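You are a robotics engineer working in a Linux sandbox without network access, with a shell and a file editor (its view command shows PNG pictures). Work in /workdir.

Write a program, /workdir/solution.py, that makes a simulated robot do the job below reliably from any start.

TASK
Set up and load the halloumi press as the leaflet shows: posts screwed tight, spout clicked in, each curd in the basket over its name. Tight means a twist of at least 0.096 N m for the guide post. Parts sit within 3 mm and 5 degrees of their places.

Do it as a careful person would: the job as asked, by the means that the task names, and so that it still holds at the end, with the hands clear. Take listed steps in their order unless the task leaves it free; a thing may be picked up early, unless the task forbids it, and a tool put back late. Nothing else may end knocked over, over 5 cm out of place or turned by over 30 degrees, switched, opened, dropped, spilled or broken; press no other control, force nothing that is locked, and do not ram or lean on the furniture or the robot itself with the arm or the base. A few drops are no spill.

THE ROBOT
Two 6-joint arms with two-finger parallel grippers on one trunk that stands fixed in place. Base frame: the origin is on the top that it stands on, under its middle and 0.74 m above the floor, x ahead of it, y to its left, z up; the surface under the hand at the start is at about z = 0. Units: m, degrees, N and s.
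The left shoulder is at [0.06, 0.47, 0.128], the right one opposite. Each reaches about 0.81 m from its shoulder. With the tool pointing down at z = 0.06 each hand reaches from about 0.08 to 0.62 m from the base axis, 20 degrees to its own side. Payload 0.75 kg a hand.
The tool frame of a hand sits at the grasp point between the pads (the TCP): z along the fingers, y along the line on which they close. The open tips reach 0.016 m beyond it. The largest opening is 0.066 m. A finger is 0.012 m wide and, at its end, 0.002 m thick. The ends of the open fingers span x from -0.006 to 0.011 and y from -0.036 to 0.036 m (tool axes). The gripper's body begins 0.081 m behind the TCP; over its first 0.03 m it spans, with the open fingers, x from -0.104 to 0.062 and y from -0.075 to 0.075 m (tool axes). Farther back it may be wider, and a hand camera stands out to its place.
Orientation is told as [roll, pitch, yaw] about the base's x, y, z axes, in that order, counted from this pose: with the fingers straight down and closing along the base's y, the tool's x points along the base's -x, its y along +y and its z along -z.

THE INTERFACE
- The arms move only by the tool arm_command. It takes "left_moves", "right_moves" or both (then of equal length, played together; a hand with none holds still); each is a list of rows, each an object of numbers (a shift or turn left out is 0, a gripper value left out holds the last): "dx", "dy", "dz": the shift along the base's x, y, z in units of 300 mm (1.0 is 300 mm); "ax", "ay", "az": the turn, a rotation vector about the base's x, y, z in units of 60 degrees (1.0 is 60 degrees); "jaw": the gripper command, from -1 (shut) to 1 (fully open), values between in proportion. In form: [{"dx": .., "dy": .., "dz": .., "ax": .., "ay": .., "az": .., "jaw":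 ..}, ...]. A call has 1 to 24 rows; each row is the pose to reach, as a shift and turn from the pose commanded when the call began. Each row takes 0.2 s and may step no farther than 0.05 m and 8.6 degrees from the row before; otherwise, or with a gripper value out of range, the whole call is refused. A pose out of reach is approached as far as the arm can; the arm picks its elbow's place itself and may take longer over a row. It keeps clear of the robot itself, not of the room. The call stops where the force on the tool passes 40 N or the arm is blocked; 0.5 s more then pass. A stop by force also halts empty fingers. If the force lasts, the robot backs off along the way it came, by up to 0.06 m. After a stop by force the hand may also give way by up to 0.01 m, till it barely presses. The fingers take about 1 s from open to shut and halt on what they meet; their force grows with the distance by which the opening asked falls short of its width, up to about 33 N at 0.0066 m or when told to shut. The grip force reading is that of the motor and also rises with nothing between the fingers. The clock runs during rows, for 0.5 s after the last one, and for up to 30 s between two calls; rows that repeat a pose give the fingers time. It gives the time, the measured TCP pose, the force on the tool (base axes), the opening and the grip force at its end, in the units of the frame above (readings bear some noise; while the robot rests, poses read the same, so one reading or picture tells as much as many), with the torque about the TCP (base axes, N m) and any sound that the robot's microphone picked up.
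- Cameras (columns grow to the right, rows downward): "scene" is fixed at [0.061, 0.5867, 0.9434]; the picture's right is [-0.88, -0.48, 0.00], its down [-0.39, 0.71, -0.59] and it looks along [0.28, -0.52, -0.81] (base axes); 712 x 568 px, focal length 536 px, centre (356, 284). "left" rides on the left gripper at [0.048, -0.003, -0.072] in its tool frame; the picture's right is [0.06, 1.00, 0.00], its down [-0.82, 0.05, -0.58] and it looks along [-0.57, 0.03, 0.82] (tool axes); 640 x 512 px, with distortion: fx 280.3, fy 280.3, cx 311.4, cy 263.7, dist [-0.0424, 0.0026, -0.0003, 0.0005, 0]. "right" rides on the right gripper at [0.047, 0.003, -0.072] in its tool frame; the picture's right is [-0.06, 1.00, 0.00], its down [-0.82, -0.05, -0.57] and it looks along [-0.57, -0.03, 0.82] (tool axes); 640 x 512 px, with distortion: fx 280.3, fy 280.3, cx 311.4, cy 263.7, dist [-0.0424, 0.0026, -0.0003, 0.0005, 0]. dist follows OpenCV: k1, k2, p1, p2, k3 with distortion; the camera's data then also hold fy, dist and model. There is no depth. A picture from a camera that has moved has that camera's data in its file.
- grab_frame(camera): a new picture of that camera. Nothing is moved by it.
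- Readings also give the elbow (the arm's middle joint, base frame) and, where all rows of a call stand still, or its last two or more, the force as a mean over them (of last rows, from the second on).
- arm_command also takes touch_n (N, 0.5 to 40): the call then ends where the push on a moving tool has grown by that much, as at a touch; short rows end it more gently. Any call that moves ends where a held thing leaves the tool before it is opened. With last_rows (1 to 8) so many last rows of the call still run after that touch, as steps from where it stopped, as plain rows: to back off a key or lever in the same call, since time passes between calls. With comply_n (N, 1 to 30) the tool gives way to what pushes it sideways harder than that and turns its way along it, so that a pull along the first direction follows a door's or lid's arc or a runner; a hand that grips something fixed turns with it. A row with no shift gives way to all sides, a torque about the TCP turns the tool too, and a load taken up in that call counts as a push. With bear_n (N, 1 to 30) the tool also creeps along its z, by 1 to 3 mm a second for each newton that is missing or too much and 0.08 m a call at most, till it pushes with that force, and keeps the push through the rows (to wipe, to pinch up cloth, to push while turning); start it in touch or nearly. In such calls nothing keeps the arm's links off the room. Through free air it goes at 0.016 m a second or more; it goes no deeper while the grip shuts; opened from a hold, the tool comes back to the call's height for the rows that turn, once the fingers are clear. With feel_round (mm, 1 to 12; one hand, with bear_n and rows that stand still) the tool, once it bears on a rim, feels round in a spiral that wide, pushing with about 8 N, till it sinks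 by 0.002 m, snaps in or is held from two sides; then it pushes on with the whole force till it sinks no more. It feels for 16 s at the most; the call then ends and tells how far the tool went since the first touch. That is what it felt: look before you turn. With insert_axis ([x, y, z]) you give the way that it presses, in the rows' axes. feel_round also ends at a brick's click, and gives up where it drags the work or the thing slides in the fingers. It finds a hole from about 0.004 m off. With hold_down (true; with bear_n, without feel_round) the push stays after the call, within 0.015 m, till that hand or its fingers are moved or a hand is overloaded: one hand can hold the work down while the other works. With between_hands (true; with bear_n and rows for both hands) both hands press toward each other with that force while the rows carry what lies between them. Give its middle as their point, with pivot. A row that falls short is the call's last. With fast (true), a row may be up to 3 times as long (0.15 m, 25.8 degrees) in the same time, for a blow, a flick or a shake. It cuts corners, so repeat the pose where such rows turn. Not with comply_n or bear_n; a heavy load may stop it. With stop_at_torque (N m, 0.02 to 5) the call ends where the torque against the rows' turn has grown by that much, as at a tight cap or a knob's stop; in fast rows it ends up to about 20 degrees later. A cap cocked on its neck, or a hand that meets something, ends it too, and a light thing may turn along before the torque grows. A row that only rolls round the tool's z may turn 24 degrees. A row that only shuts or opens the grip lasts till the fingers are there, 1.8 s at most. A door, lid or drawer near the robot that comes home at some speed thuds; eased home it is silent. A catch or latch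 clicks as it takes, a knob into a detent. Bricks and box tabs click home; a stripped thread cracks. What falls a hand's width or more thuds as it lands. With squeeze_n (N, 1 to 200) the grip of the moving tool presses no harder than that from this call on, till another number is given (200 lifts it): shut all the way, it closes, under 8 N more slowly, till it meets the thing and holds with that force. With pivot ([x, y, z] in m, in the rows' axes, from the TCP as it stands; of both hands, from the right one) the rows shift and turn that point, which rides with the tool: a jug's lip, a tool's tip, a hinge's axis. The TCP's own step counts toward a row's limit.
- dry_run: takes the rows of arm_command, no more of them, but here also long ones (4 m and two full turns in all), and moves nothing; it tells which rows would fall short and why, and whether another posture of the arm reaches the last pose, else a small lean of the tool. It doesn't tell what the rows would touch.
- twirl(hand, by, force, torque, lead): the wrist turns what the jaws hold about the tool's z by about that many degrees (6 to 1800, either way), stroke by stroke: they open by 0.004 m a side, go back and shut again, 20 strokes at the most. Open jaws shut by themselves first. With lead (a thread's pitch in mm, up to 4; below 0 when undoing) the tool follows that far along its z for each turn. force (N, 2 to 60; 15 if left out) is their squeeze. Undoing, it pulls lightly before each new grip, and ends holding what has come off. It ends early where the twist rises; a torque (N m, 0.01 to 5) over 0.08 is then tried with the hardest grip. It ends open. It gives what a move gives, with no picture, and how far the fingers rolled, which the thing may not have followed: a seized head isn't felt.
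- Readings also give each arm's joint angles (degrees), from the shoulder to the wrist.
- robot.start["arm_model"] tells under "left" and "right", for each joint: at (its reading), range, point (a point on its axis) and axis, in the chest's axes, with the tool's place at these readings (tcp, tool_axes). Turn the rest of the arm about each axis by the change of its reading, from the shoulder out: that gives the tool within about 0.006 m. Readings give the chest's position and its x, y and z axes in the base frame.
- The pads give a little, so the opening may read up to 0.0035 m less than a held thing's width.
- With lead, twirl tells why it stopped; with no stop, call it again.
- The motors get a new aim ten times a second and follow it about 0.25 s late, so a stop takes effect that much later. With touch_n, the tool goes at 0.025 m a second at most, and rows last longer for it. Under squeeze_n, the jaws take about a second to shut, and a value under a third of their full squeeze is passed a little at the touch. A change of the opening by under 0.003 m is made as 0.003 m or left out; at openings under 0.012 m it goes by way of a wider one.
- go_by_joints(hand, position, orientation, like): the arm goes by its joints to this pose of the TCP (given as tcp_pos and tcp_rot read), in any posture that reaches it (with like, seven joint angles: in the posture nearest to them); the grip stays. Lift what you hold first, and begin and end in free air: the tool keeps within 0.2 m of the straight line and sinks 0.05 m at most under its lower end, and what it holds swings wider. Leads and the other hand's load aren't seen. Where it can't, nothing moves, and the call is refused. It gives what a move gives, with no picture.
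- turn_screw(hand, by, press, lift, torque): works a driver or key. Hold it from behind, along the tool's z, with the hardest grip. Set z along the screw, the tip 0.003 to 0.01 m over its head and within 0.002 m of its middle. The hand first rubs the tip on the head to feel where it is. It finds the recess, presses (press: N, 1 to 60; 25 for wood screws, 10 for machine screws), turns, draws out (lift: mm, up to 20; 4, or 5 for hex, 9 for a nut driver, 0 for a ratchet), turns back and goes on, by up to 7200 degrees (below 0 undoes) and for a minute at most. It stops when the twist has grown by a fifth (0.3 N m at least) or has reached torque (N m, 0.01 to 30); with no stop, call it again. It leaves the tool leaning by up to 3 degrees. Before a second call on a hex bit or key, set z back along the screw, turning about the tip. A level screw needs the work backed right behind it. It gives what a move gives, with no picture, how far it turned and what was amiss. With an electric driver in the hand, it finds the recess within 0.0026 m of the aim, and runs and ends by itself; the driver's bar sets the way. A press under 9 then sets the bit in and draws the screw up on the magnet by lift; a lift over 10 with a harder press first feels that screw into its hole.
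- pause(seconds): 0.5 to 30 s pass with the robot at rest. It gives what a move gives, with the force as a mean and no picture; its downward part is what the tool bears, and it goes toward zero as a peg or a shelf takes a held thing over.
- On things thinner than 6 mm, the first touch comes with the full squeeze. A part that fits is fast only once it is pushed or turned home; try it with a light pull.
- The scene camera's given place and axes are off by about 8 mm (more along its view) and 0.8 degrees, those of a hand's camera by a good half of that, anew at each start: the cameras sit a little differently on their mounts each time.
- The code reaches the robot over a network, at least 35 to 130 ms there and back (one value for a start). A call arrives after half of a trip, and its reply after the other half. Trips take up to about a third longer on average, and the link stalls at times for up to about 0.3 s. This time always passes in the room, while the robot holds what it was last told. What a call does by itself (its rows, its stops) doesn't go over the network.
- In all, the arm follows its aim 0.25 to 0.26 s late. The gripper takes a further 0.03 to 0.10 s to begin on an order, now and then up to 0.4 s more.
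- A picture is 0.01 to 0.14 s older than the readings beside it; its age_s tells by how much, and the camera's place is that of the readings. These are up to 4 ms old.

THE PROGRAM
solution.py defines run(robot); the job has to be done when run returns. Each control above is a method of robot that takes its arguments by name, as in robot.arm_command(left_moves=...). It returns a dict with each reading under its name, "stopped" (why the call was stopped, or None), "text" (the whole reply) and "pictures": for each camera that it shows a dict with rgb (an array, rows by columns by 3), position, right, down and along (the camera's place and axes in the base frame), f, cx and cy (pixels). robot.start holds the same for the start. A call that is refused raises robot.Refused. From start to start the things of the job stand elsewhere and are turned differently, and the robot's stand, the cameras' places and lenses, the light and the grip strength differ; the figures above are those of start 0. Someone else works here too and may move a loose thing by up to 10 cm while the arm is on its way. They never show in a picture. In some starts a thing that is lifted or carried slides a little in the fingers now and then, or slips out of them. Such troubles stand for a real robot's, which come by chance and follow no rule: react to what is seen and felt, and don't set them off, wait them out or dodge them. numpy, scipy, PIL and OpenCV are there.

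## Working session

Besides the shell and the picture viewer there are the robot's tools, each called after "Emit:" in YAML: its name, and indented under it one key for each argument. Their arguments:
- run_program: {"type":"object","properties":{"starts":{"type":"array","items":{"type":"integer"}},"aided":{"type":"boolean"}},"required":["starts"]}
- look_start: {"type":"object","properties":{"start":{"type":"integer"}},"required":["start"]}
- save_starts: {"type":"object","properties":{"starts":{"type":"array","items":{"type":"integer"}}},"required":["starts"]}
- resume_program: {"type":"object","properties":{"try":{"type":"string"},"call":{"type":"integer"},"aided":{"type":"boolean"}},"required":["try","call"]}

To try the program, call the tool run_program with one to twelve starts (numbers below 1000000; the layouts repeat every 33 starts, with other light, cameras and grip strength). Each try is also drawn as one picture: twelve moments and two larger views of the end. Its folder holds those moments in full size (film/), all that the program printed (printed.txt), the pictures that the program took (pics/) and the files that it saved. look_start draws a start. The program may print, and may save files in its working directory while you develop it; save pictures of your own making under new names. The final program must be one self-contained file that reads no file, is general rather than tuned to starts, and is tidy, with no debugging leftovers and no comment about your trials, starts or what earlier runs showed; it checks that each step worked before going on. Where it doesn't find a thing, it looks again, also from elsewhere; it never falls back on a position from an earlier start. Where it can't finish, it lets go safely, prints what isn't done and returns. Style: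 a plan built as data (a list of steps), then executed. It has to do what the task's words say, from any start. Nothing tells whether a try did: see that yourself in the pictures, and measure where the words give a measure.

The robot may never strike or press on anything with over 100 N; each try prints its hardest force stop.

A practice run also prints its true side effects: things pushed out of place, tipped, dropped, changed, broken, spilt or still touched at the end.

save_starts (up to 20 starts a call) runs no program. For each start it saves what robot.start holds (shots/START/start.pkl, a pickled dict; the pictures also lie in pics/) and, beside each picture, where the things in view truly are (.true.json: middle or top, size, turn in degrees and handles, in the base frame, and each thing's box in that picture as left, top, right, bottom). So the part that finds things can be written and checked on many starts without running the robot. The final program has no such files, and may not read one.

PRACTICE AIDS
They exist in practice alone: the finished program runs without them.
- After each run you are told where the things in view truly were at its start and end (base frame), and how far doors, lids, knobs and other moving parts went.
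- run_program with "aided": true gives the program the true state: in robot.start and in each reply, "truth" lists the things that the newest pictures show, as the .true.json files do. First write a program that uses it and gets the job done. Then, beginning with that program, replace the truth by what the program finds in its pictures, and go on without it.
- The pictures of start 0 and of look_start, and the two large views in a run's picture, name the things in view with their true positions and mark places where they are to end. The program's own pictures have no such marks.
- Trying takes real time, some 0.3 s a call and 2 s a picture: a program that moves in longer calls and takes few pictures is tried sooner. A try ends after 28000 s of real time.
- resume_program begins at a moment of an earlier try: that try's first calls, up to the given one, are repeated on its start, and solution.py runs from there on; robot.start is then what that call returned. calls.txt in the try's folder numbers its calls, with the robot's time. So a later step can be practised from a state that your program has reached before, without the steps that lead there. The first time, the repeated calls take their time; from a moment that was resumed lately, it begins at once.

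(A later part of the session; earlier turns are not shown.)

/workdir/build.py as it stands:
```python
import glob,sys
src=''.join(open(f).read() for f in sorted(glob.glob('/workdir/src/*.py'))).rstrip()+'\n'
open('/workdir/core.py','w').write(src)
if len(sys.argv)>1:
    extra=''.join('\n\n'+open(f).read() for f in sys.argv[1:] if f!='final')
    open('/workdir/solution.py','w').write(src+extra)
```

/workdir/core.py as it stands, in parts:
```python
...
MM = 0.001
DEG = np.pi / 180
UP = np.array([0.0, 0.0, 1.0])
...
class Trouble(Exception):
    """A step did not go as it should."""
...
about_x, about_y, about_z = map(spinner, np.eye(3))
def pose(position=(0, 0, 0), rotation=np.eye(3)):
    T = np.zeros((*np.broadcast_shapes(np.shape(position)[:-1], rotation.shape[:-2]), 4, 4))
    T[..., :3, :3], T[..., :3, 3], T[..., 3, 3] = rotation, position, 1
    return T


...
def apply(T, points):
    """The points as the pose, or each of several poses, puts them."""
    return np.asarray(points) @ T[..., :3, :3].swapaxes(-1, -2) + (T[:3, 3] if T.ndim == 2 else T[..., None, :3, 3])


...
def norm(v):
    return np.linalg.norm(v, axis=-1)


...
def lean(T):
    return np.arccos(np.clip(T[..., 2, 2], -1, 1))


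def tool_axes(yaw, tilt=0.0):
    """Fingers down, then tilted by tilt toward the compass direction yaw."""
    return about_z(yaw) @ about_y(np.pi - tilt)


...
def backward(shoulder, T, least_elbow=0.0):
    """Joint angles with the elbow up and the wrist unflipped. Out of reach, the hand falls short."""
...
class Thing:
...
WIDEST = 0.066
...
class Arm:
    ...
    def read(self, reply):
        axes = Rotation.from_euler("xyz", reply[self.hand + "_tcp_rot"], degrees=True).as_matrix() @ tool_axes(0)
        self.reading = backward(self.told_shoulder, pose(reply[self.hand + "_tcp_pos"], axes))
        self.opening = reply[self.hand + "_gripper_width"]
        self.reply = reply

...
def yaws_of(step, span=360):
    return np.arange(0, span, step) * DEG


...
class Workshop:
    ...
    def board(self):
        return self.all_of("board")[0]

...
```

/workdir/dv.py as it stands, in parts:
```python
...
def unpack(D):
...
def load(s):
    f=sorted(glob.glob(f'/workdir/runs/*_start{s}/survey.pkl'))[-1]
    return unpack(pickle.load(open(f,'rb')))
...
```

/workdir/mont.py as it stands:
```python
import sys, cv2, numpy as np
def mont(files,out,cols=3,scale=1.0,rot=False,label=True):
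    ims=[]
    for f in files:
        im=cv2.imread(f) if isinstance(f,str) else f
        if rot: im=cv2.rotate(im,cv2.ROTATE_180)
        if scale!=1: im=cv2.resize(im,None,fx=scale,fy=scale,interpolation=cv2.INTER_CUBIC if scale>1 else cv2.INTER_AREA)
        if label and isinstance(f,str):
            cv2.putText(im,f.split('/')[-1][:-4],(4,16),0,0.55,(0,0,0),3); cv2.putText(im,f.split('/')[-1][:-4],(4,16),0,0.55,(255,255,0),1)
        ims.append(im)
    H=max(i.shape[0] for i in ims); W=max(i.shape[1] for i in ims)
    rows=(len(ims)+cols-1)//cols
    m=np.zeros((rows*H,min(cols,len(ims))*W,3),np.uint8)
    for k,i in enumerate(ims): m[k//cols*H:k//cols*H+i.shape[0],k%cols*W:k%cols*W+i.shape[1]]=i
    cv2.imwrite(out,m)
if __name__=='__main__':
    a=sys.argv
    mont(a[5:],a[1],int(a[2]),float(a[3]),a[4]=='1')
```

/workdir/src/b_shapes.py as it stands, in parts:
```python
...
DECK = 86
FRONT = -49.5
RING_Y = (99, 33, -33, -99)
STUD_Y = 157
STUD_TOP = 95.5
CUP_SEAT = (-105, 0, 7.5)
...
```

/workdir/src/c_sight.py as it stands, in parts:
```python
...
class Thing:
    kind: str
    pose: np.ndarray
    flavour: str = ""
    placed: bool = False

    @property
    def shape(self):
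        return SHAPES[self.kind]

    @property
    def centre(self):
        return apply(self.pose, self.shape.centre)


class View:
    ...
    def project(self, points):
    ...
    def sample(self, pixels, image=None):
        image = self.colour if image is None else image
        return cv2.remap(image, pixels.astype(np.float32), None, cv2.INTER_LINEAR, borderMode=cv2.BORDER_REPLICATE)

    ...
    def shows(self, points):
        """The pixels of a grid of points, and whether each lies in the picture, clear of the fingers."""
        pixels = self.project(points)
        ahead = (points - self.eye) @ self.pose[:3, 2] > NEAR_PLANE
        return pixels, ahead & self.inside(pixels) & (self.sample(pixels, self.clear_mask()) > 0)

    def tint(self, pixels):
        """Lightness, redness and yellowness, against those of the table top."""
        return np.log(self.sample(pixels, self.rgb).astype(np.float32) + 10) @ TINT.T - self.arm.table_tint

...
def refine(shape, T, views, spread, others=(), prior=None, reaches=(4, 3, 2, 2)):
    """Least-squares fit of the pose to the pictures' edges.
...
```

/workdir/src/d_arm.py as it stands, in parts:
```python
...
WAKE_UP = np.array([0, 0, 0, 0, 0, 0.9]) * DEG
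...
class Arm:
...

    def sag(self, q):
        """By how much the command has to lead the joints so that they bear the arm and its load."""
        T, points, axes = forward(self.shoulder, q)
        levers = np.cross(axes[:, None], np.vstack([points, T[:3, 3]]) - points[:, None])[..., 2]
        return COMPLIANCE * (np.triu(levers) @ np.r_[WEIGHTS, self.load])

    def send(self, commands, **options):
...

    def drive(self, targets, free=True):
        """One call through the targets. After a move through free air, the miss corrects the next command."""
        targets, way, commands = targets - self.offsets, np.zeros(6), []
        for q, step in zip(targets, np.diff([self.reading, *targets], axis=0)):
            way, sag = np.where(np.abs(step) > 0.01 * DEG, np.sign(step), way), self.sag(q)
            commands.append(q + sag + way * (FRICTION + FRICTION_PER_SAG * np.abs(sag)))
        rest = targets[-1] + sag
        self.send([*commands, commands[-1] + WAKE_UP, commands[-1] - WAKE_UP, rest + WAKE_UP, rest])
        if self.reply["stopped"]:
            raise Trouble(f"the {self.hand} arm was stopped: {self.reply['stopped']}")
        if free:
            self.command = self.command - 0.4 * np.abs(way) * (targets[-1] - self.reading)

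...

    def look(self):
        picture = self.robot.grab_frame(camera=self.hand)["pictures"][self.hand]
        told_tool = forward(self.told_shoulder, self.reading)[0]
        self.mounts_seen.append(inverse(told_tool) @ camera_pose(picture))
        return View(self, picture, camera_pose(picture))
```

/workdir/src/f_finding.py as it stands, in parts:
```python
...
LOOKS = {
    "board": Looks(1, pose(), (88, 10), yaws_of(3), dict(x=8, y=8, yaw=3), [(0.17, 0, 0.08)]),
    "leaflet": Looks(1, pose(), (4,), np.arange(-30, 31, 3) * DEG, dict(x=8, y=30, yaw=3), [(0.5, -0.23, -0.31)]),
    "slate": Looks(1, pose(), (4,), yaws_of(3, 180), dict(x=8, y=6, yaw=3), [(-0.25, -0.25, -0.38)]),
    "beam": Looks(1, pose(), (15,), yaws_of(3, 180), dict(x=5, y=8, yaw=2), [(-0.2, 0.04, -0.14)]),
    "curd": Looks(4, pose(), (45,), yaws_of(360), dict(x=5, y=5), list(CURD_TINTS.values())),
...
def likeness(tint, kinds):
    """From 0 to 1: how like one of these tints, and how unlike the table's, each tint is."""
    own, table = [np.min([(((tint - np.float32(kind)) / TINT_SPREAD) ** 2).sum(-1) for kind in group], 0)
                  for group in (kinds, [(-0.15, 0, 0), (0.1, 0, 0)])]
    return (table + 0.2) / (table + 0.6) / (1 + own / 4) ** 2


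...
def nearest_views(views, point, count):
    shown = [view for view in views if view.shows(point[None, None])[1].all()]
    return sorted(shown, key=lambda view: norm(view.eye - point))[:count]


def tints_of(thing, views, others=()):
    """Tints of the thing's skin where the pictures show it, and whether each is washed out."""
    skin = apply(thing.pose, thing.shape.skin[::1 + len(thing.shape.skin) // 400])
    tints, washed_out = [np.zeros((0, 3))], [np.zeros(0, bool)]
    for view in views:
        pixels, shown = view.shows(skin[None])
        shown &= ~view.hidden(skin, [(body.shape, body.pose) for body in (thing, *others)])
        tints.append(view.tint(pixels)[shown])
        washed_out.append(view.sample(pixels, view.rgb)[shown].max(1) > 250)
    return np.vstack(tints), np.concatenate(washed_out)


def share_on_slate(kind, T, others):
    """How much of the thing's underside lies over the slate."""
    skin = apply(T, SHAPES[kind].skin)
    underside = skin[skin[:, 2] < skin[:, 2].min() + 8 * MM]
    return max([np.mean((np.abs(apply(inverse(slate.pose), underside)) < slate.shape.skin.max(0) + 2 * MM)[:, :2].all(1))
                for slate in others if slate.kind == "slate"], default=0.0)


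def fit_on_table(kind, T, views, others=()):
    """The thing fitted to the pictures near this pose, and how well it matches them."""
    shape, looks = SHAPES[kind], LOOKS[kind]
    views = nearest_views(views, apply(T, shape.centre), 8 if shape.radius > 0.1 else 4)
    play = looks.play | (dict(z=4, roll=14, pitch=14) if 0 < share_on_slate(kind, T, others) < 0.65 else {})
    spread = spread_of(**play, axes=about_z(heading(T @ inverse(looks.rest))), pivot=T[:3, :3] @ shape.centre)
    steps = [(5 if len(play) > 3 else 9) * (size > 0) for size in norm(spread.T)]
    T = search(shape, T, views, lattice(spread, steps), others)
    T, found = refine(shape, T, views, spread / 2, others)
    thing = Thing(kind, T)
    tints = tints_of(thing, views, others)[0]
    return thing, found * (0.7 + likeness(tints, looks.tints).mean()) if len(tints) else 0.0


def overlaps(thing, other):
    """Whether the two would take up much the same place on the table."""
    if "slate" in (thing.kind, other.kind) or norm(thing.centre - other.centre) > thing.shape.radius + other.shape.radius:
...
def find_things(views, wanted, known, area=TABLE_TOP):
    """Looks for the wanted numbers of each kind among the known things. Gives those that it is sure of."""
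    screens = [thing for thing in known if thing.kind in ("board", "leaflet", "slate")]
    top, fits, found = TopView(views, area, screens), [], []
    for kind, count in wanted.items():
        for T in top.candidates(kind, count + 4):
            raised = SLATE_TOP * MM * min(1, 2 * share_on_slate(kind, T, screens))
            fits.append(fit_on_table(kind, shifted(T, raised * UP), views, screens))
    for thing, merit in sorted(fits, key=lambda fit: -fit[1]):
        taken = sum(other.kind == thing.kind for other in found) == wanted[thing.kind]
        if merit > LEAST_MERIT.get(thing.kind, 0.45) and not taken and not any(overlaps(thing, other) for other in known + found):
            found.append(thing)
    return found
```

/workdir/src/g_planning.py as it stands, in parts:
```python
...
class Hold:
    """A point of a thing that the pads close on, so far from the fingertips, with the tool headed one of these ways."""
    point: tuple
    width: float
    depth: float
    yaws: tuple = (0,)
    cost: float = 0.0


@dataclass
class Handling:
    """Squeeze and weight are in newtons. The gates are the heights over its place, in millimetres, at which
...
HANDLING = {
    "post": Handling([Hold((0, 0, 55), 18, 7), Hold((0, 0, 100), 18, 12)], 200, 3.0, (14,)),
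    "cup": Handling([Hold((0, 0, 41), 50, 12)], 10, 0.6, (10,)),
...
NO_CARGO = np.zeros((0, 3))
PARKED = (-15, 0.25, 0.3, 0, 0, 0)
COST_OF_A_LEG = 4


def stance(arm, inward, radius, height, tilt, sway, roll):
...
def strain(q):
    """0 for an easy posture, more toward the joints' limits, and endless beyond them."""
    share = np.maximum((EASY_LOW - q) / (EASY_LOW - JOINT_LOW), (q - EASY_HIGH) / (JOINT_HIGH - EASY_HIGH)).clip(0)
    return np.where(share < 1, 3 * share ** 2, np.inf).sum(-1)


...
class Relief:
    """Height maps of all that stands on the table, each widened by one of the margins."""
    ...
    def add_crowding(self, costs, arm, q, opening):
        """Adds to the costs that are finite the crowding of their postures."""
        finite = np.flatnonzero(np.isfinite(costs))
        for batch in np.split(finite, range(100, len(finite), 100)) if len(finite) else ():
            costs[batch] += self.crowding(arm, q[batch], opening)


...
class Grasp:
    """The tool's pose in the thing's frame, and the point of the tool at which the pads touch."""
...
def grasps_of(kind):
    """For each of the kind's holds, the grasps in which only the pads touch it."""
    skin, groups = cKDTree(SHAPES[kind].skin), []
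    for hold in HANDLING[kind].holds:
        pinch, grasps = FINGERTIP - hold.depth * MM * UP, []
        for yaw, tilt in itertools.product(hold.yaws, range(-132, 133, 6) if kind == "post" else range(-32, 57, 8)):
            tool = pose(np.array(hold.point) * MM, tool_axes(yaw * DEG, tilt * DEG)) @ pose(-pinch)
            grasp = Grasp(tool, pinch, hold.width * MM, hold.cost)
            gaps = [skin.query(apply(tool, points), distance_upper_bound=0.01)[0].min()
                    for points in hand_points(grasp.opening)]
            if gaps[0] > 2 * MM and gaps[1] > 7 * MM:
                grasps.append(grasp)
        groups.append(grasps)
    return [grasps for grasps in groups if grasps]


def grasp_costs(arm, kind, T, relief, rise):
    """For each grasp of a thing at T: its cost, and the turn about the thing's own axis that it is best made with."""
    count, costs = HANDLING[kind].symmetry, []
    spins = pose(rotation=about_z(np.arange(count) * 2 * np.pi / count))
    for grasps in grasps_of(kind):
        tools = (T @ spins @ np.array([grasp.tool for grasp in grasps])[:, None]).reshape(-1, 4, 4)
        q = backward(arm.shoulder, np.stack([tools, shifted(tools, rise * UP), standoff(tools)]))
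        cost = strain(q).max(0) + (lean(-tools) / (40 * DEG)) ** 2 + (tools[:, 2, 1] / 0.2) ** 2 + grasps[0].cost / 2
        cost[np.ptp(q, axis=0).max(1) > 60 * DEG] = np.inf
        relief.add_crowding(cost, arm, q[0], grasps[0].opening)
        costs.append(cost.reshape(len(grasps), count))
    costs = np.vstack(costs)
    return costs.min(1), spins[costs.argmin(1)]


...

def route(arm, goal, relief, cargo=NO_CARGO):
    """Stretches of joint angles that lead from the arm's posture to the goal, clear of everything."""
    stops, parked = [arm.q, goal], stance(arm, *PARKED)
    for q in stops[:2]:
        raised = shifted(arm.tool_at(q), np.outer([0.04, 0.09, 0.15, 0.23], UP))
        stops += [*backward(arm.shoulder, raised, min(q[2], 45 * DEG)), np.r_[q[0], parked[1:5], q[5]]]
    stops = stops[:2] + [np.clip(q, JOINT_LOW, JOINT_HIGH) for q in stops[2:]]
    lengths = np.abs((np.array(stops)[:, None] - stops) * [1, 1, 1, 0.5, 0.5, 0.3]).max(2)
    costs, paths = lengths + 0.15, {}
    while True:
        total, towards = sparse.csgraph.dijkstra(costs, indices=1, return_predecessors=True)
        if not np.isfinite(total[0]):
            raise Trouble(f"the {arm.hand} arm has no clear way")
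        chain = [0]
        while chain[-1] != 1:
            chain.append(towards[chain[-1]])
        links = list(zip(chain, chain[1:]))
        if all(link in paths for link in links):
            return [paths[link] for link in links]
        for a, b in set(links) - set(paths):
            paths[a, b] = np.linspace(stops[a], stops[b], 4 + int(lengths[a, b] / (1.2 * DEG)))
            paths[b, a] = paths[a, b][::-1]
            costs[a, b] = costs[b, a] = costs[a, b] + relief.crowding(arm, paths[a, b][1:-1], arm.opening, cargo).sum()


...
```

View /workdir/v/g.png

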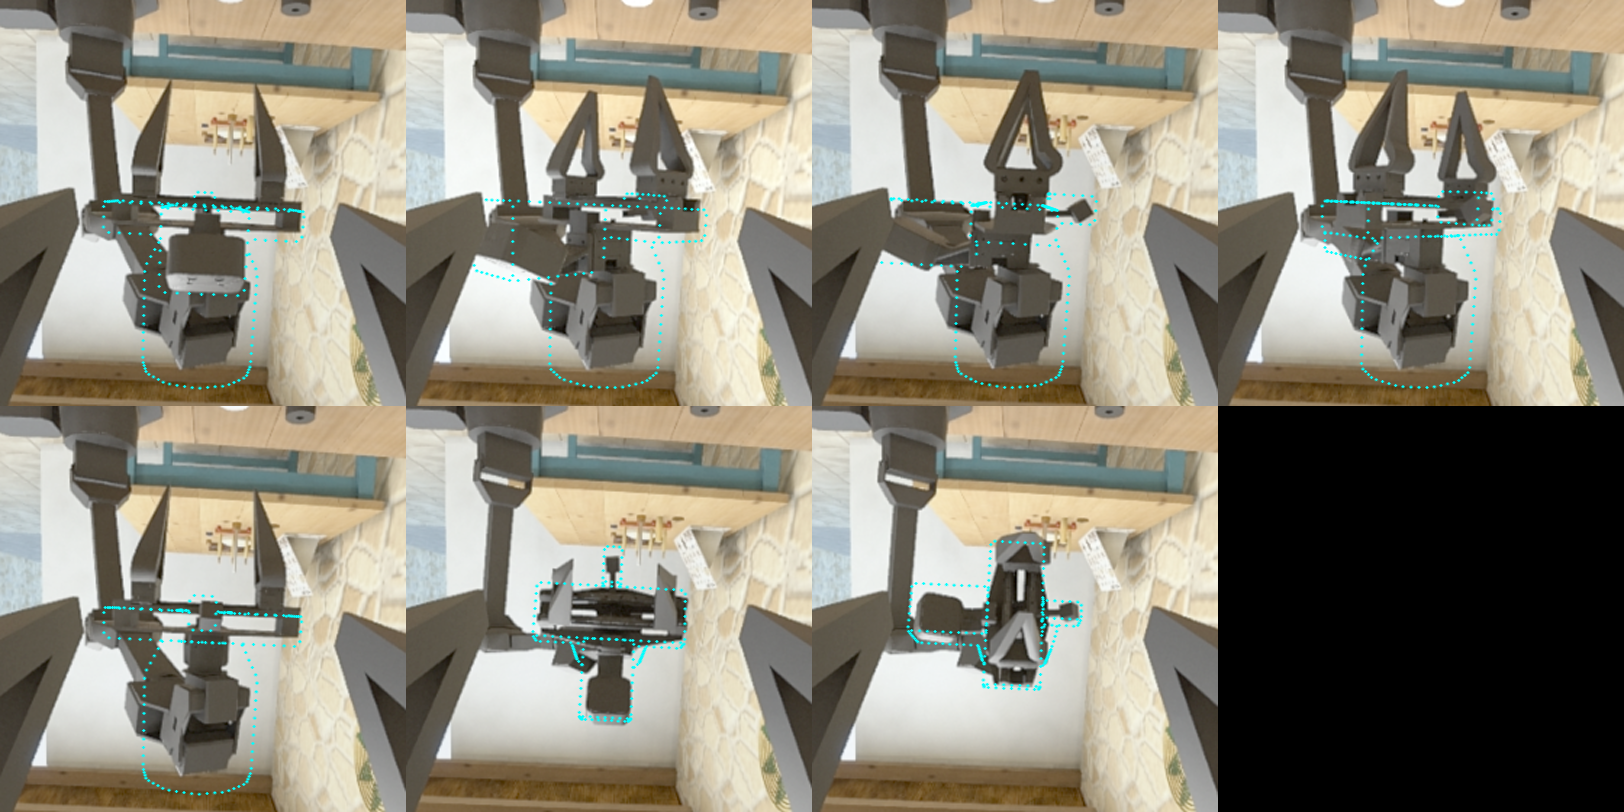

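View /workdir/v/m.png

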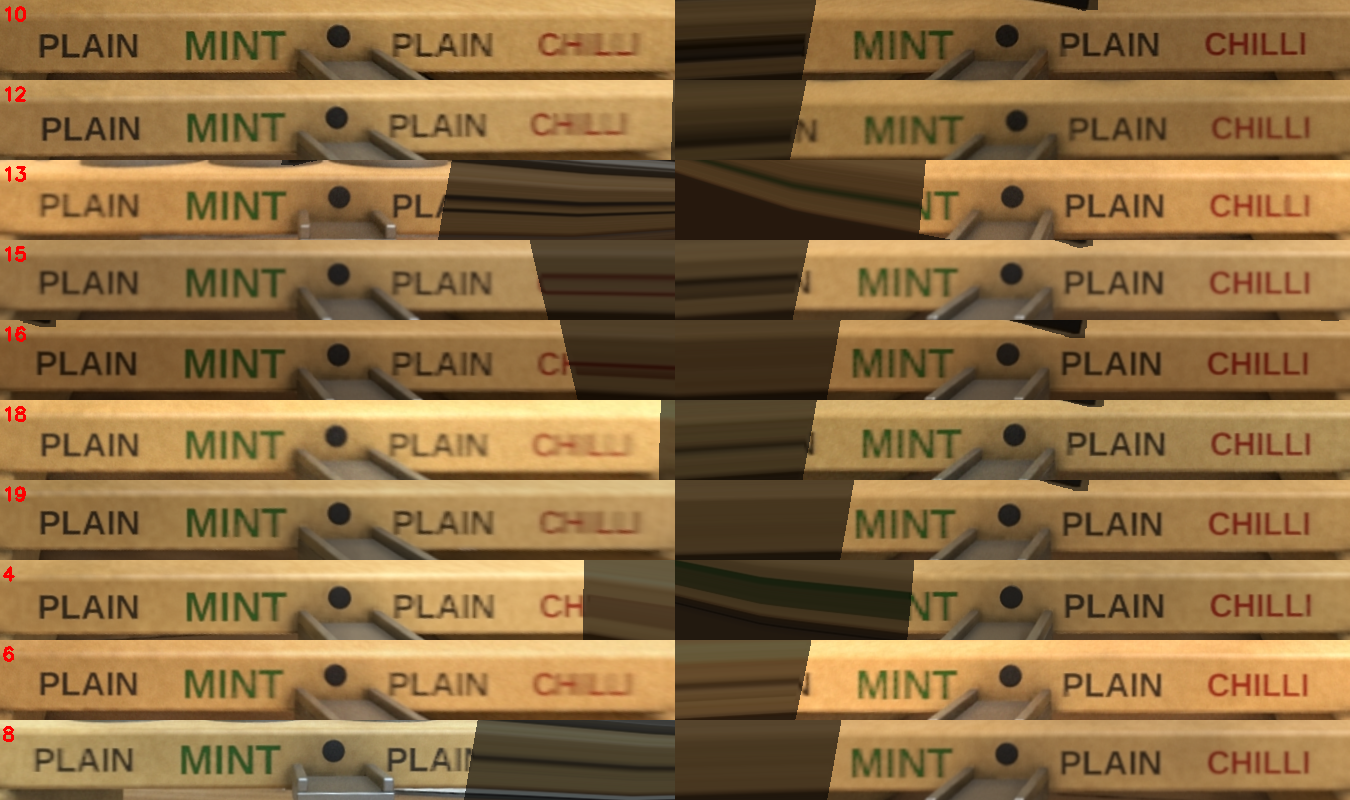

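```bash
cd /workdir
python3 - <<'E'
s=open('src/g_planning.py').read()
s=s.replace('''    """A point of a thing that the pads close on, so far from the fingertips, with the tool headed one of these ways."""
    point: tuple
    width: float
    depth: float
    yaws: tuple = (0,)
    cost: float = 0.0
''','''    """A point of a thing that the pads close on, so far from the fingertips, with the tool headed one of these ways.
    The fingers come to it open by the gap beyond its width."""
    point: tuple
    width: float
    depth: float
    yaws: tuple = (0,)
    cost: float = 0.0
    gap: float = 22.0
''')
s=s.replace('''    "post": Handling([Hold((0, 0, 55), 18, 7), Hold((0, 0, 100), 18, 12)], 200, 3.0, (14,)),''',
'''    "post": Handling([Hold((0, 0, 45), 18, 7), Hold((0, 0, 75), 18, 7, cost=0.5),
                      *[Hold((0, 0, z), 18, 5, cost=3, gap=12) for z in (32, 65, 100)]], 200, 1.0, (10,), symmetry=48),''')
s=s.replace('''    width: float
    cost: float = 0.0

    @property
    def opening(self):
        return min(self.width + 22 * MM, WIDEST)
''','''    width: float
    opening: float
    cost: float = 0.0
''')
s=s.replace("grasp = Grasp(tool, pinch, hold.width * MM, hold.cost)","grasp = Grasp(tool, pinch, hold.width * MM, min((hold.width + hold.gap) * MM, WIDEST), hold.cost)")
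s=s.replace("cost[np.ptp(q, axis=0).max(1) > 60 * DEG] = np.inf","cost[(np.ptp(q, axis=0).max(1) > 60 * DEG) | (cost > 15)] = np.inf")
s=s.replace("(tools[:, 2, 1] / 0.2) ** 2","(tools[:, 2, 1] / 0.25) ** 2")
open('src/g_planning.py','w').write(s)
E
python3 build.py; export OMP_NUM_THREADS=1; (python3 t_plan.py 7 11 17 0 1 2 3 5 9 14 20 24 > v/p1.txt 2>&1 &  python3 t_plan.py 28 32 4 6 8 10 12 13 15 16 18 19 > v/p2.txt 2>&1; wait); cat v/p1.txt v/p2.txt | sed 's/bask:[LR][0-9/]*([4-7]) //g; s/curd:[LR][0-9/]*([4-7]) //g; s/foll:[LR][0-9/]*([4-7]) //g'
```

```text
7 board [0.44 0.06] 24s post:R14/14(12)@45>[0.16 -0.15]>L40/54(7)@45 post:R21/72(8)@45 cup:R16/16(5) spou:FAIL curd:R56/56(10) curd:R48/48(9) curd:R32/32(8) curd:L32/32(8) beam:L16/16(7)@40 weig:L40/40(7) weig:R32/32(7)
11 board [0.47 0.15] 22s post:FAIL post:R46/48(7)@45 cup:L0/0(4) spou:L0/0(5) curd:R0/0(9)>[0.14 -0.06]>L16/16(5) curd:L40/40(8) curd:R56/56(10) curd:R0/0(10)>[0.12 -0.12]>L24/24(6) beam:L16/16(5)@0 weig:L40/40(8) weig:R56/56(10)
17 board [0.5  0.04] 22s post:R36/60(18)@32>[0.27 -0.03]>L12/12(4)@45 post:R27/66(8)@45 cup:L8/8(4) spou:L16/16(6) bask:L40/40(8) curd:R24/24(11)>[0.10 0.10]>L24/24(6) curd:R56/56(9) curd:L41/40(8) curd:L48/48(9) foll:L40/40(8) beam:L32/32(8)@66 weig:R0/0(10)>[0.14 -0.12]>L32/32(6) weig:R40/40(7)
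0 board [ 0.43 -0.05] 4s post:R34/60(7)@45 post:R39/54(8)@75 cup:R0/0(4) spou:R16/16(8) bask:L48/48(12) curd:R40/40(8) foll:L48/48(10) beam:R16/16(8)@66 weig:R40/40(6) weig:R16/16(5)
1 board [0.48 0.06] 22s post:R29/66(12)@45>[0.27 0.06]>L0/0(4)@45 post:R34/60(7)@45 cup:L24/24(5) spou:L8/8(6) curd:R8/8(10)>[0.12 -0.06]>L24/24(6) curd:L40/40(8) curd:R32/32(12) beam:L24/24(8)@-66 weig:R40/40(12)>[0.12 -0.12]>L24/24(5) weig:R40/40(7)
2 board [0.45 0.01] 4s post:R27/66(9)@45 post:R27/66(8)@45 cup:L8/8(4) spou:L16/16(6) bask:L48/48(11) curd:R56/56(9) curd:R40/40(8) foll:L40/40(8) beam:L24/24(8)@66 weig:R48/48(8) weig:R32/32(6)
3 board [ 0.47 -0.1 ] 20s post:R34/60(7)@45 post:R15/14(13)@45>[0.24 -0.00]>R40/54(7)@45 cup:R0/0(4) spou:R16/16(5) bask:R48/48(9) bask:L40/40(8) bask:L48/48(11) bask:L48/48(13)>[0.28 0.06]>R24/24(5) foll:L48/48(9) foll:L56/56(11) foll:L0/0(9)>[0.28 -0.00]>R0/0(5) beam:R16/16(7)@20 weig:R32/32(6) weig:R16/16(5)
5 board [0.44 0.  ] 5s post:R23/72(9)@45 post:R16/78(9)@45 cup:R16/16(4) spou:R8/8(14)>[0.24 -0.00]>L16/16(6) bask:L40/40(8) curd:R48/48(9) beam:L32/32(8)@66 weig:R48/48(8) weig:R32/32(5)
9 board [ 0.51 -0.06] 5s post:R22/72(9)@45 post:R17/78(10)@45 cup:R8/8(4) spou:R16/16(6) bask:L32/32(8) bask:L48/48(11) bask:L8/8(12)>[0.15 0.12]>R24/24(7) curd:R48/48(9) curd:R32/32(8) foll:R40/40(8) foll:L48/48(10) foll:L0/0(10)>[0.10 0.16]>R32/32(6) beam:R32/32(8)@66 weig:R48/48(8) weig:R32/32(6)
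14 board [ 0.47 -0.04] 5s post:R34/60(8)@45 post:R10/84(10)@45 cup:R8/8(4) spou:L40/40(9) bask:L40/40(8) bask:L32/32(12)>[0.27 -0.06]>R24/24(6) curd:R40/40(8) foll:L48/48(8) foll:L16/16(10)>[0.27 -0.06]>R16/16(5) beam:R24/24(8)@-66 weig:R48/48(7) weig:R32/32(5)
20 board [ 0.46 -0.05] 6s post:R21/72(9)@45 post:R10/84(9)@45 cup:R24/24(5) spou:L32/32(12) bask:L40/40(8) bask:L0/0(10)>[0.12 0.07]>R16/16(6) curd:R40/40(8) curd:R48/48(9) foll:L16/16(9)>[0.09 -0.06]>R16/16(5) beam:R24/24(8)@66 weig:R40/40(7) weig:R24/24(5)
24 board [0.48 0.02] 4s post:R21/72(10)@45 post:R3/90(11)@45 cup:L16/16(4) spou:R24/24(8) bask:L40/40(9) curd:R38/56(10) curd:R40/40(9) curd:R32/32(8) curd:R32/32(8) foll:L48/48(10) beam:L32/32(9)@66 weig:R56/56(10) weig:R32/32(7)
28 board [0.49 0.07] 24s post:R43/48(11)@45>[0.15 -0.06]>L6/6(4)@45 post:R3/96(11)@45 cup:R32/32(6) spou:L0/0(6) curd:R0/0(10)>[0.09 -0.11]>L24/24(6) curd:R54/56(10) curd:R0/0(12)>[0.09 -0.14]>L40/40(8) foll:L40/40(8) beam:L24/24(8)@-66 weig:R0/0(9)>[0.12 -0.12]>L24/24(5) weig:R40/40(7)
32 board [ 0.34 -0.05] 6s post:R15/78(9)@45 post:R17/78(10)@45 cup:R16/16(6) spou:L0/0(10)>[0.14 0.06]>R8/8(6) bask:L24/24(8) beam:R8/8(7)@-66 weig:R8/8(4) weig:R32/32(5)
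4 board [0.48 0.06] 22s post:R9/10(13)@45>[0.15 -0.20]>L40/54(8)@45 post:R17/78(9)@45 cup:L16/16(4) spou:L8/8(5) curd:R8/8(10)>[0.28 -0.06]>L24/24(6) curd:R30/48(9) curd:R40/40(9) curd:L40/40(8) beam:L24/24(8)@-66 weig:R24/24(10)>[0.12 -0.12]>L32/32(5) weig:R40/40(7)
6 board [0.46 0.06] 21s post:R29/66(12)@45>[0.20 -0.09]>L12/12(4)@45 post:R15/78(9)@45 cup:R24/24(5) spou:L8/8(5) curd:R0/0(10)>[0.20 -0.09]>L24/24(6) curd:R56/56(9) curd:R32/32(10) beam:L32/32(9)@-66 weig:L24/24(5) weig:R40/40(7)
8 board [0.48 0.01] 20s post:R23/72(9)@45 post:R15/96(15)@45 cup:R16/16(4) spou:L24/24(7) bask:L48/48(9) curd:R56/56(9) curd:R40/40(8) curd:R32/32(8) foll:R40/40(8) beam:L32/32(9)@-66 weig:R56/56(9) weig:R32/32(6)
10 board [ 0.46 -0.05] 6s post:R16/78(9)@45 post:R16/78(9)@45 cup:R8/8(4) spou:R16/16(5) bask:L40/40(8) bask:L0/0(10)>[0.27 0.04]>R16/16(6) curd:R28/40(8) foll:L0/0(9)>[0.21 0.06]>R16/16(5) beam:R24/24(8)@-66 weig:R40/40(7) weig:R24/24(5)
12 board [ 0.46 -0.  ] 4s post:R33/60(9)@45 post:R3/96(11)@45 cup:R16/16(4) spou:L24/24(6) bask:L40/40(9) curd:R48/48(10) curd:R40/40(8) foll:L48/48(8) beam:R32/32(9)@-66 weig:R48/48(8) weig:R32/32(5)
13 board [0.49 0.06] 23s post:R4/4(12)@45>[0.07 -0.17]>L46/48(7)@45 post:R10/84(9)@45 cup:L0/0(4) spou:L16/16(5) curd:R15/0(10)>[0.10 -0.12]>L24/24(6) curd:R56/56(10) curd:R56/56(9) curd:L48/48(10) beam:L32/32(9)@-66 weig:R0/0(10)>[0.12 -0.12]>L32/32(5) weig:R40/40(8)
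15 board [ 0.46 -0.05] 6s post:R29/66(8)@45 post:R53/42(10)@75 cup:R0/0(4) spou:L32/32(9) bask:L40/40(8) bask:L8/8(10)>[0.26 0.06]>R16/16(6) curd:R40/40(8) foll:L40/40(8) foll:L32/32(11)>[0.21 -0.12]>R16/16(5) beam:R24/24(8)@-66 weig:R40/40(7) weig:R24/24(5)
16 board [ 0.45 -0.05] 6s post:R22/72(8)@45 post:R16/78(9)@45 cup:R8/8(4) spou:R8/8(5) bask:L32/32(8) bask:L40/40(12)>[0.12 -0.11]>R16/16(6) curd:R40/40(8) foll:L0/0(9)>[0.10 0.07]>R16/16(5) beam:R24/24(8)@-66 weig:R40/40(7) weig:R24/24(5)
18 board [0.46 0.05] 39s post:R41/54(11)@45>[0.22 0.09]>L0/0(4)@45 post:R27/14(20)@32>[0.11 -0.14]>R34/60(7)@45 cup:L8/8(4) spou:L0/0(8) curd:R56/56(11) curd:R56/56(9) curd:R32/32(9) beam:L24/24(8)@66 weig:R56/56(11) weig:R32/32(6)
19 board [0.44 0.06] 5s post:R21/72(12)@45 post:R22/72(8)@45 cup:R16/16(5) spou:L8/8(5) curd:R56/56(10) curd:R40/40(9) curd:R32/32(8) curd:R32/32(9) beam:L16/16(7)@-40 weig:L24/24(5) weig:R32/32(6)
```

```bash
cd /workdir && cp -r src src_bak1 && python3 - <<'E'
s=open('src/g_planning.py').read()
s=s.replace('''def route(arm, goal, relief, cargo=NO_CARGO):''','''def best_stroke(arms, axis, relief):
    """The arm, the tool's poses round the upright post and their pinch, for the best clockwise stroke."""
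    options, steps = [], len(yaws_of(STROKE_STEP))
    spins = pose(rotation=about_z(-yaws_of(STROKE_STEP)))
    for arm, height, tilt in itertools.product(arms, (60, 85, 105), range(-60, 61, 10)):
        stroke = spins @ pose(height * MM * UP, tool_axes(0, tilt * DEG)) @ pose(-STROKE_PINCH)
        q = backward(arm.shoulder, axis @ stroke)
        cost = strain(q) + (tilt / 50) ** 2 + abs(height - 85) / 100
        cost[np.abs(q - np.roll(q, 1, 0)).max(1) > 3 * STROKE_STEP * DEG] = np.inf
        relief.add_crowding(cost, arm, q, STROKE_OPENING)
        for sweep in (40, 60, 80, 100, 120, 160, 200, 240):
            windows = (np.arange(steps)[:, None] + np.arange(sweep // STROKE_STEP + 1)) % steps
            worst = cost[windows].max(1)
            options.append((worst.min() + 400 / sweep, arm, stroke[windows[worst.argmin()]]))
    cost, arm, stroke = min(options, key=lambda option: option[0])
    if not np.isfinite(cost):
        raise Trouble("no hand can turn the post")
    return arm, stroke


def route(arm, goal, relief, cargo=NO_CARGO):''')
s=s.replace('''COST_OF_A_LEG = 4
''','''COST_OF_A_LEG = 4
STROKE_STEP, STROKE_OPENING, STROKE_PINCH = 5, 38 * MM, np.array([0, 0, 7]) * MM
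''')
open('src/g_planning.py','w').write(s)
E
python3 build.py; cat > t_stroke.py <<'E'
from dv import *
import sys
for st in map(int,sys.argv[1:]):
    A,V=load(st); del V; arms=list(A.values())
    things=[Thing(k,T) for k,T in pickle.load(open(f'v/things{st}.pkl','rb'))]
    B=[t for t in things if t.kind=='board'][0]; out=[]; t0=time.time()
    for y in (STUD_Y,-STUD_Y):
        ax=B.pose@pose(np.array((0,y,DECK+2))*MM)
        arm,S=best_stroke(arms,ax,Relief(things)); q=backward(arm.shoulder,ax@S)
        out.append('%s d%.2f tilt %.0f h %.0f sweep %d ptp %s elbow %.0f'%(arm.hand[0],norm((ax[:3,3]-arm.shoulder)[:2]),lean(-S[0])/DEG,apply(S[0],STROKE_PINCH)[2]*1e3,5*len(S)-5,np.round(np.ptp(q,axis=0)/DEG).astype(int),q[:,2].min()/DEG))
    print(st,'%.1fs'%(time.time()-t0),*out,sep=' | ')
E
python3 t_stroke.py 0 1 3 4 9 11 13 17 24 32
```

```text
0 | 0.3s | l d0.51 tilt 0 h 60 sweep 240 ptp [  0   0   0   0   0 240] elbow 56 | r d0.45 tilt 0 h 85 sweep 240 ptp [  0   0   0   0   0 240] elbow 73
1 | 0.3s | l d0.48 tilt 0 h 85 sweep 240 ptp [  0   0   0   0   0 240] elbow 64 | r d0.56 tilt 30 h 85 sweep 120 ptp [ 20  15  24  57  30 142] elbow 51
3 | 0.3s | l d0.58 tilt 40 h 85 sweep 120 ptp [ 25  19  31  77  42 153] elbow 51 | r d0.46 tilt 0 h 85 sweep 240 ptp [  0   0   0   0   0 240] elbow 73
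4 | 0.3s | l d0.50 tilt 0 h 85 sweep 240 ptp [  0   0   0   0   0 240] elbow 54 | r d0.55 tilt 30 h 85 sweep 120 ptp [ 20  14  22  57  30 146] elbow 58
9 | 0.3s | l d0.58 tilt 40 h 85 sweep 120 ptp [ 25  18  30  77  41 152] elbow 52 | r d0.52 tilt 0 h 60 sweep 240 ptp [  0   0   0   0   0 240] elbow 53
11 | 0.3s | l d0.44 tilt 0 h 85 sweep 240 ptp [  0   0   0   0   0 240] elbow 78 | r d0.61 tilt 40 h 60 sweep 100 ptp [ 22  14  24  74  33 137] elbow 52
13 | 0.3s | l d0.50 tilt 0 h 85 sweep 240 ptp [  0   0   0   0   0 240] elbow 54 | r d0.57 tilt 40 h 85 sweep 120 ptp [ 26  18  30  78  42 155] elbow 55
17 | 0.3s | l d0.53 tilt 0 h 60 sweep 240 ptp [  0   0   0   0   0 240] elbow 47 | r d0.55 tilt 30 h 85 sweep 120 ptp [ 20  13  22  57  28 145] elbow 58
24 | 0.3s | l d0.50 tilt 0 h 85 sweep 240 ptp [  0   0   0   0   0 240] elbow 54 | r d0.55 tilt 30 h 85 sweep 120 ptp [ 20  14  22  57  30 146] elbow 58
32 | 0.3s | r d0.40 tilt 0 h 85 sweep 240 ptp [  0   0   0   0   0 240] elbow 90 | l d0.45 tilt 0 h 85 sweep 240 ptp [  0   0   0   0   0 240] elbow 74
```

```bash
cd /workdir && python3 - <<'E'
s=open('src/d_arm.py').read()
s=s.replace('''    def drive(self, targets, free=True):
        """One call through the targets. After a move through free air, the miss corrects the next command."""
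''','''    def drive(self, targets, free=True, relax=True):
        """One call through the targets. After a move through free air, the miss corrects the next command."""
''')
s=s.replace('''        self.send([*commands, commands[-1] + WAKE_UP, commands[-1] - WAKE_UP, rest + WAKE_UP, rest])
''','''        self.send(commands + [commands[-1] + WAKE_UP, commands[-1] - WAKE_UP, rest + WAKE_UP, rest] * relax)
''')
s=s.replace('''    def sag(self, q):''','''    @property
    def holding(self):
        return self.jaw == 0 and self.opening > 5 * MM

    @property
    def twist(self):
        """The torque on the tool about the upright, with the joints' friction."""
        return self.reply[self.hand + "_moment"][2]

    def sag(self, q):''')
s=s.replace('''    def look(self):''','''    def press(self, force):
        """Bears down where the tool stands, harder and harder, till a click is heard. Tells whether one was."""
        q, load = self.q, self.load
        for self.load in -np.arange(10, force + 1, 5):
            self.drive(q[None], free=False)
            clicked = any(sound in self.reply["text"] for sound in ("snap", "click"))
            if clicked:
                break
        self.load = load
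        return clicked

    def look(self):''')
open('src/d_arm.py','w').write(s)

s=open('src/c_sight.py').read()
s=s.replace('''    placed: bool = False
''','''    placed: bool = False
    lost: bool = False
''')
open('src/c_sight.py','w').write(s)

s=open('src/f_finding.py').read()
s=s.replace('''    T, found = refine(shape, T, views, spread / 2, others)
    thing = Thing(kind, T)
    tints = tints_of(thing, views, others)[0]
    return thing, found * (0.7 + likeness(tints, looks.tints).mean()) if len(tints) else 0.0
''','''    T, found = refine(shape, T, views, spread / 2, others)
    thing = Thing(kind, T)
    return thing, merit_of(thing, found, views, others)
''')
s=s.replace('''    """Tints of the thing's skin where the pictures show it, and whether each is washed out."""
    skin = apply(thing.pose, thing.shape.skin[::1 + len(thing.shape.skin) // 400])
    tints, washed_out = [np.zeros((0, 3))], [np.zeros(0, bool)]
''','''    """Tints of the thing's skin where the pictures show it."""
    skin = apply(thing.pose, thing.shape.skin[::1 + len(thing.shape.skin) // 400])
    tints = [np.zeros((0, 3))]
''')
s=s.replace('''        washed_out.append(view.sample(pixels, view.rgb)[shown].max(1) > 250)
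    return np.vstack(tints), np.concatenate(washed_out)
''','''    return np.vstack(tints)


def merit_of(thing, found, views, others):
    """How well a fitted thing matches the pictures, by the share of its edges that was found and by its tint."""
    tints = tints_of(thing, views, others)
    return found * (0.7 + likeness(tints, LOOKS[thing.kind].tints).mean()) if len(tints) else 0.0


def flavour_of(curd, views, others):
    _, red, yellow = tints_of(curd, nearest_views(views, curd.centre, 4), others).T
    return "mint" if np.percentile(yellow - red, 80) > 0.16 else "chilli" if np.percentile(red, 80) > 0.03 else "plain"


def name_patch(board, y):
    """A grid of points over the name under the ring at y."""
    across, up = np.meshgrid(np.sign(y) * NAME_Y[abs(y)] + np.arange(-21, 21, 0.5), np.arange(66, 79, 0.5))
    return apply(board.pose, np.dstack([np.full(up.shape, FRONT), across, up]) * MM)


def redness_of_ink(patch, view):
    """How much redder the letters in the patch are than the wood round them."""
    tints = view.tint(view.project(patch)).reshape(-1, 3)
    dark, light = np.array_split(tints[tints[:, 0].argsort()], 4)[::3]
    ink = dark.mean(0) - light.mean(0)
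    return ink[1] / max(-ink[0], 0.2)
''')
s=s.replace('''            found.append(thing)
    return found''','''            found.append(thing)
    for curd in (thing for thing in found if thing.kind == "curd"):
        curd.flavour = flavour_of(curd, views, [other for other in known + found if other is not curd])
    return found''')
open('src/f_finding.py','w').write(s)
s=open('src/b_shapes.py').read()
s=s.replace('''STUD_Y = 157
''','''NAME_Y = {99: 99, 33: 42}
STUD_Y = 157
''')
open('src/b_shapes.py','w').write(s)
E
python3 build.py; cat > t_names.py <<'E'
from dv import *
for f in sorted(glob.glob('runs/*/names.pkl')):
    st=int(f.split('start')[1].split('/')[0]); A,V=unpack(pickle.load(open(f,'rb')))
    B=[Thing(k,T) for k,T in pickle.load(open(f'v/things{st}.pkl','rb')) if k=='board'][0]
    print(st,*[np.array([redness_of_ink(name_patch(B,y),v) if v.shows(name_patch(B,y))[1].all() else np.nan for y in RING_Y]) for v in V])
E
python3 t_names.py
```

```text
10 [ 0.01 -0.59  0.09  0.55] [  nan -0.48  0.04  0.76]
12 [ 0.01 -0.57  0.06  0.51] [  nan -0.39  0.02  0.67]
13 [ 0.07 -0.57   nan   nan] [ nan  nan 0.02 0.69]
15 [ 0.03 -0.54  0.04   nan] [  nan -0.43  0.02  0.71]
16 [ 0.04 -0.59  0.05   nan] [  nan -0.51  0.04  0.74]
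18 [ 0.02 -0.51  0.04  0.48] [  nan -0.45  0.02  0.72]
19 [ 0.01 -0.53  0.06  0.48] [  nan -0.52  0.03  0.73]
4 [ 0.01 -0.61  0.05   nan] [ nan  nan 0.   0.77]
6 [ 0.03 -0.52  0.07  0.54] [  nan -0.44  0.06  0.74]
8 [ 0.02 -0.63   nan   nan] [  nan -0.48  0.03  0.71]
```

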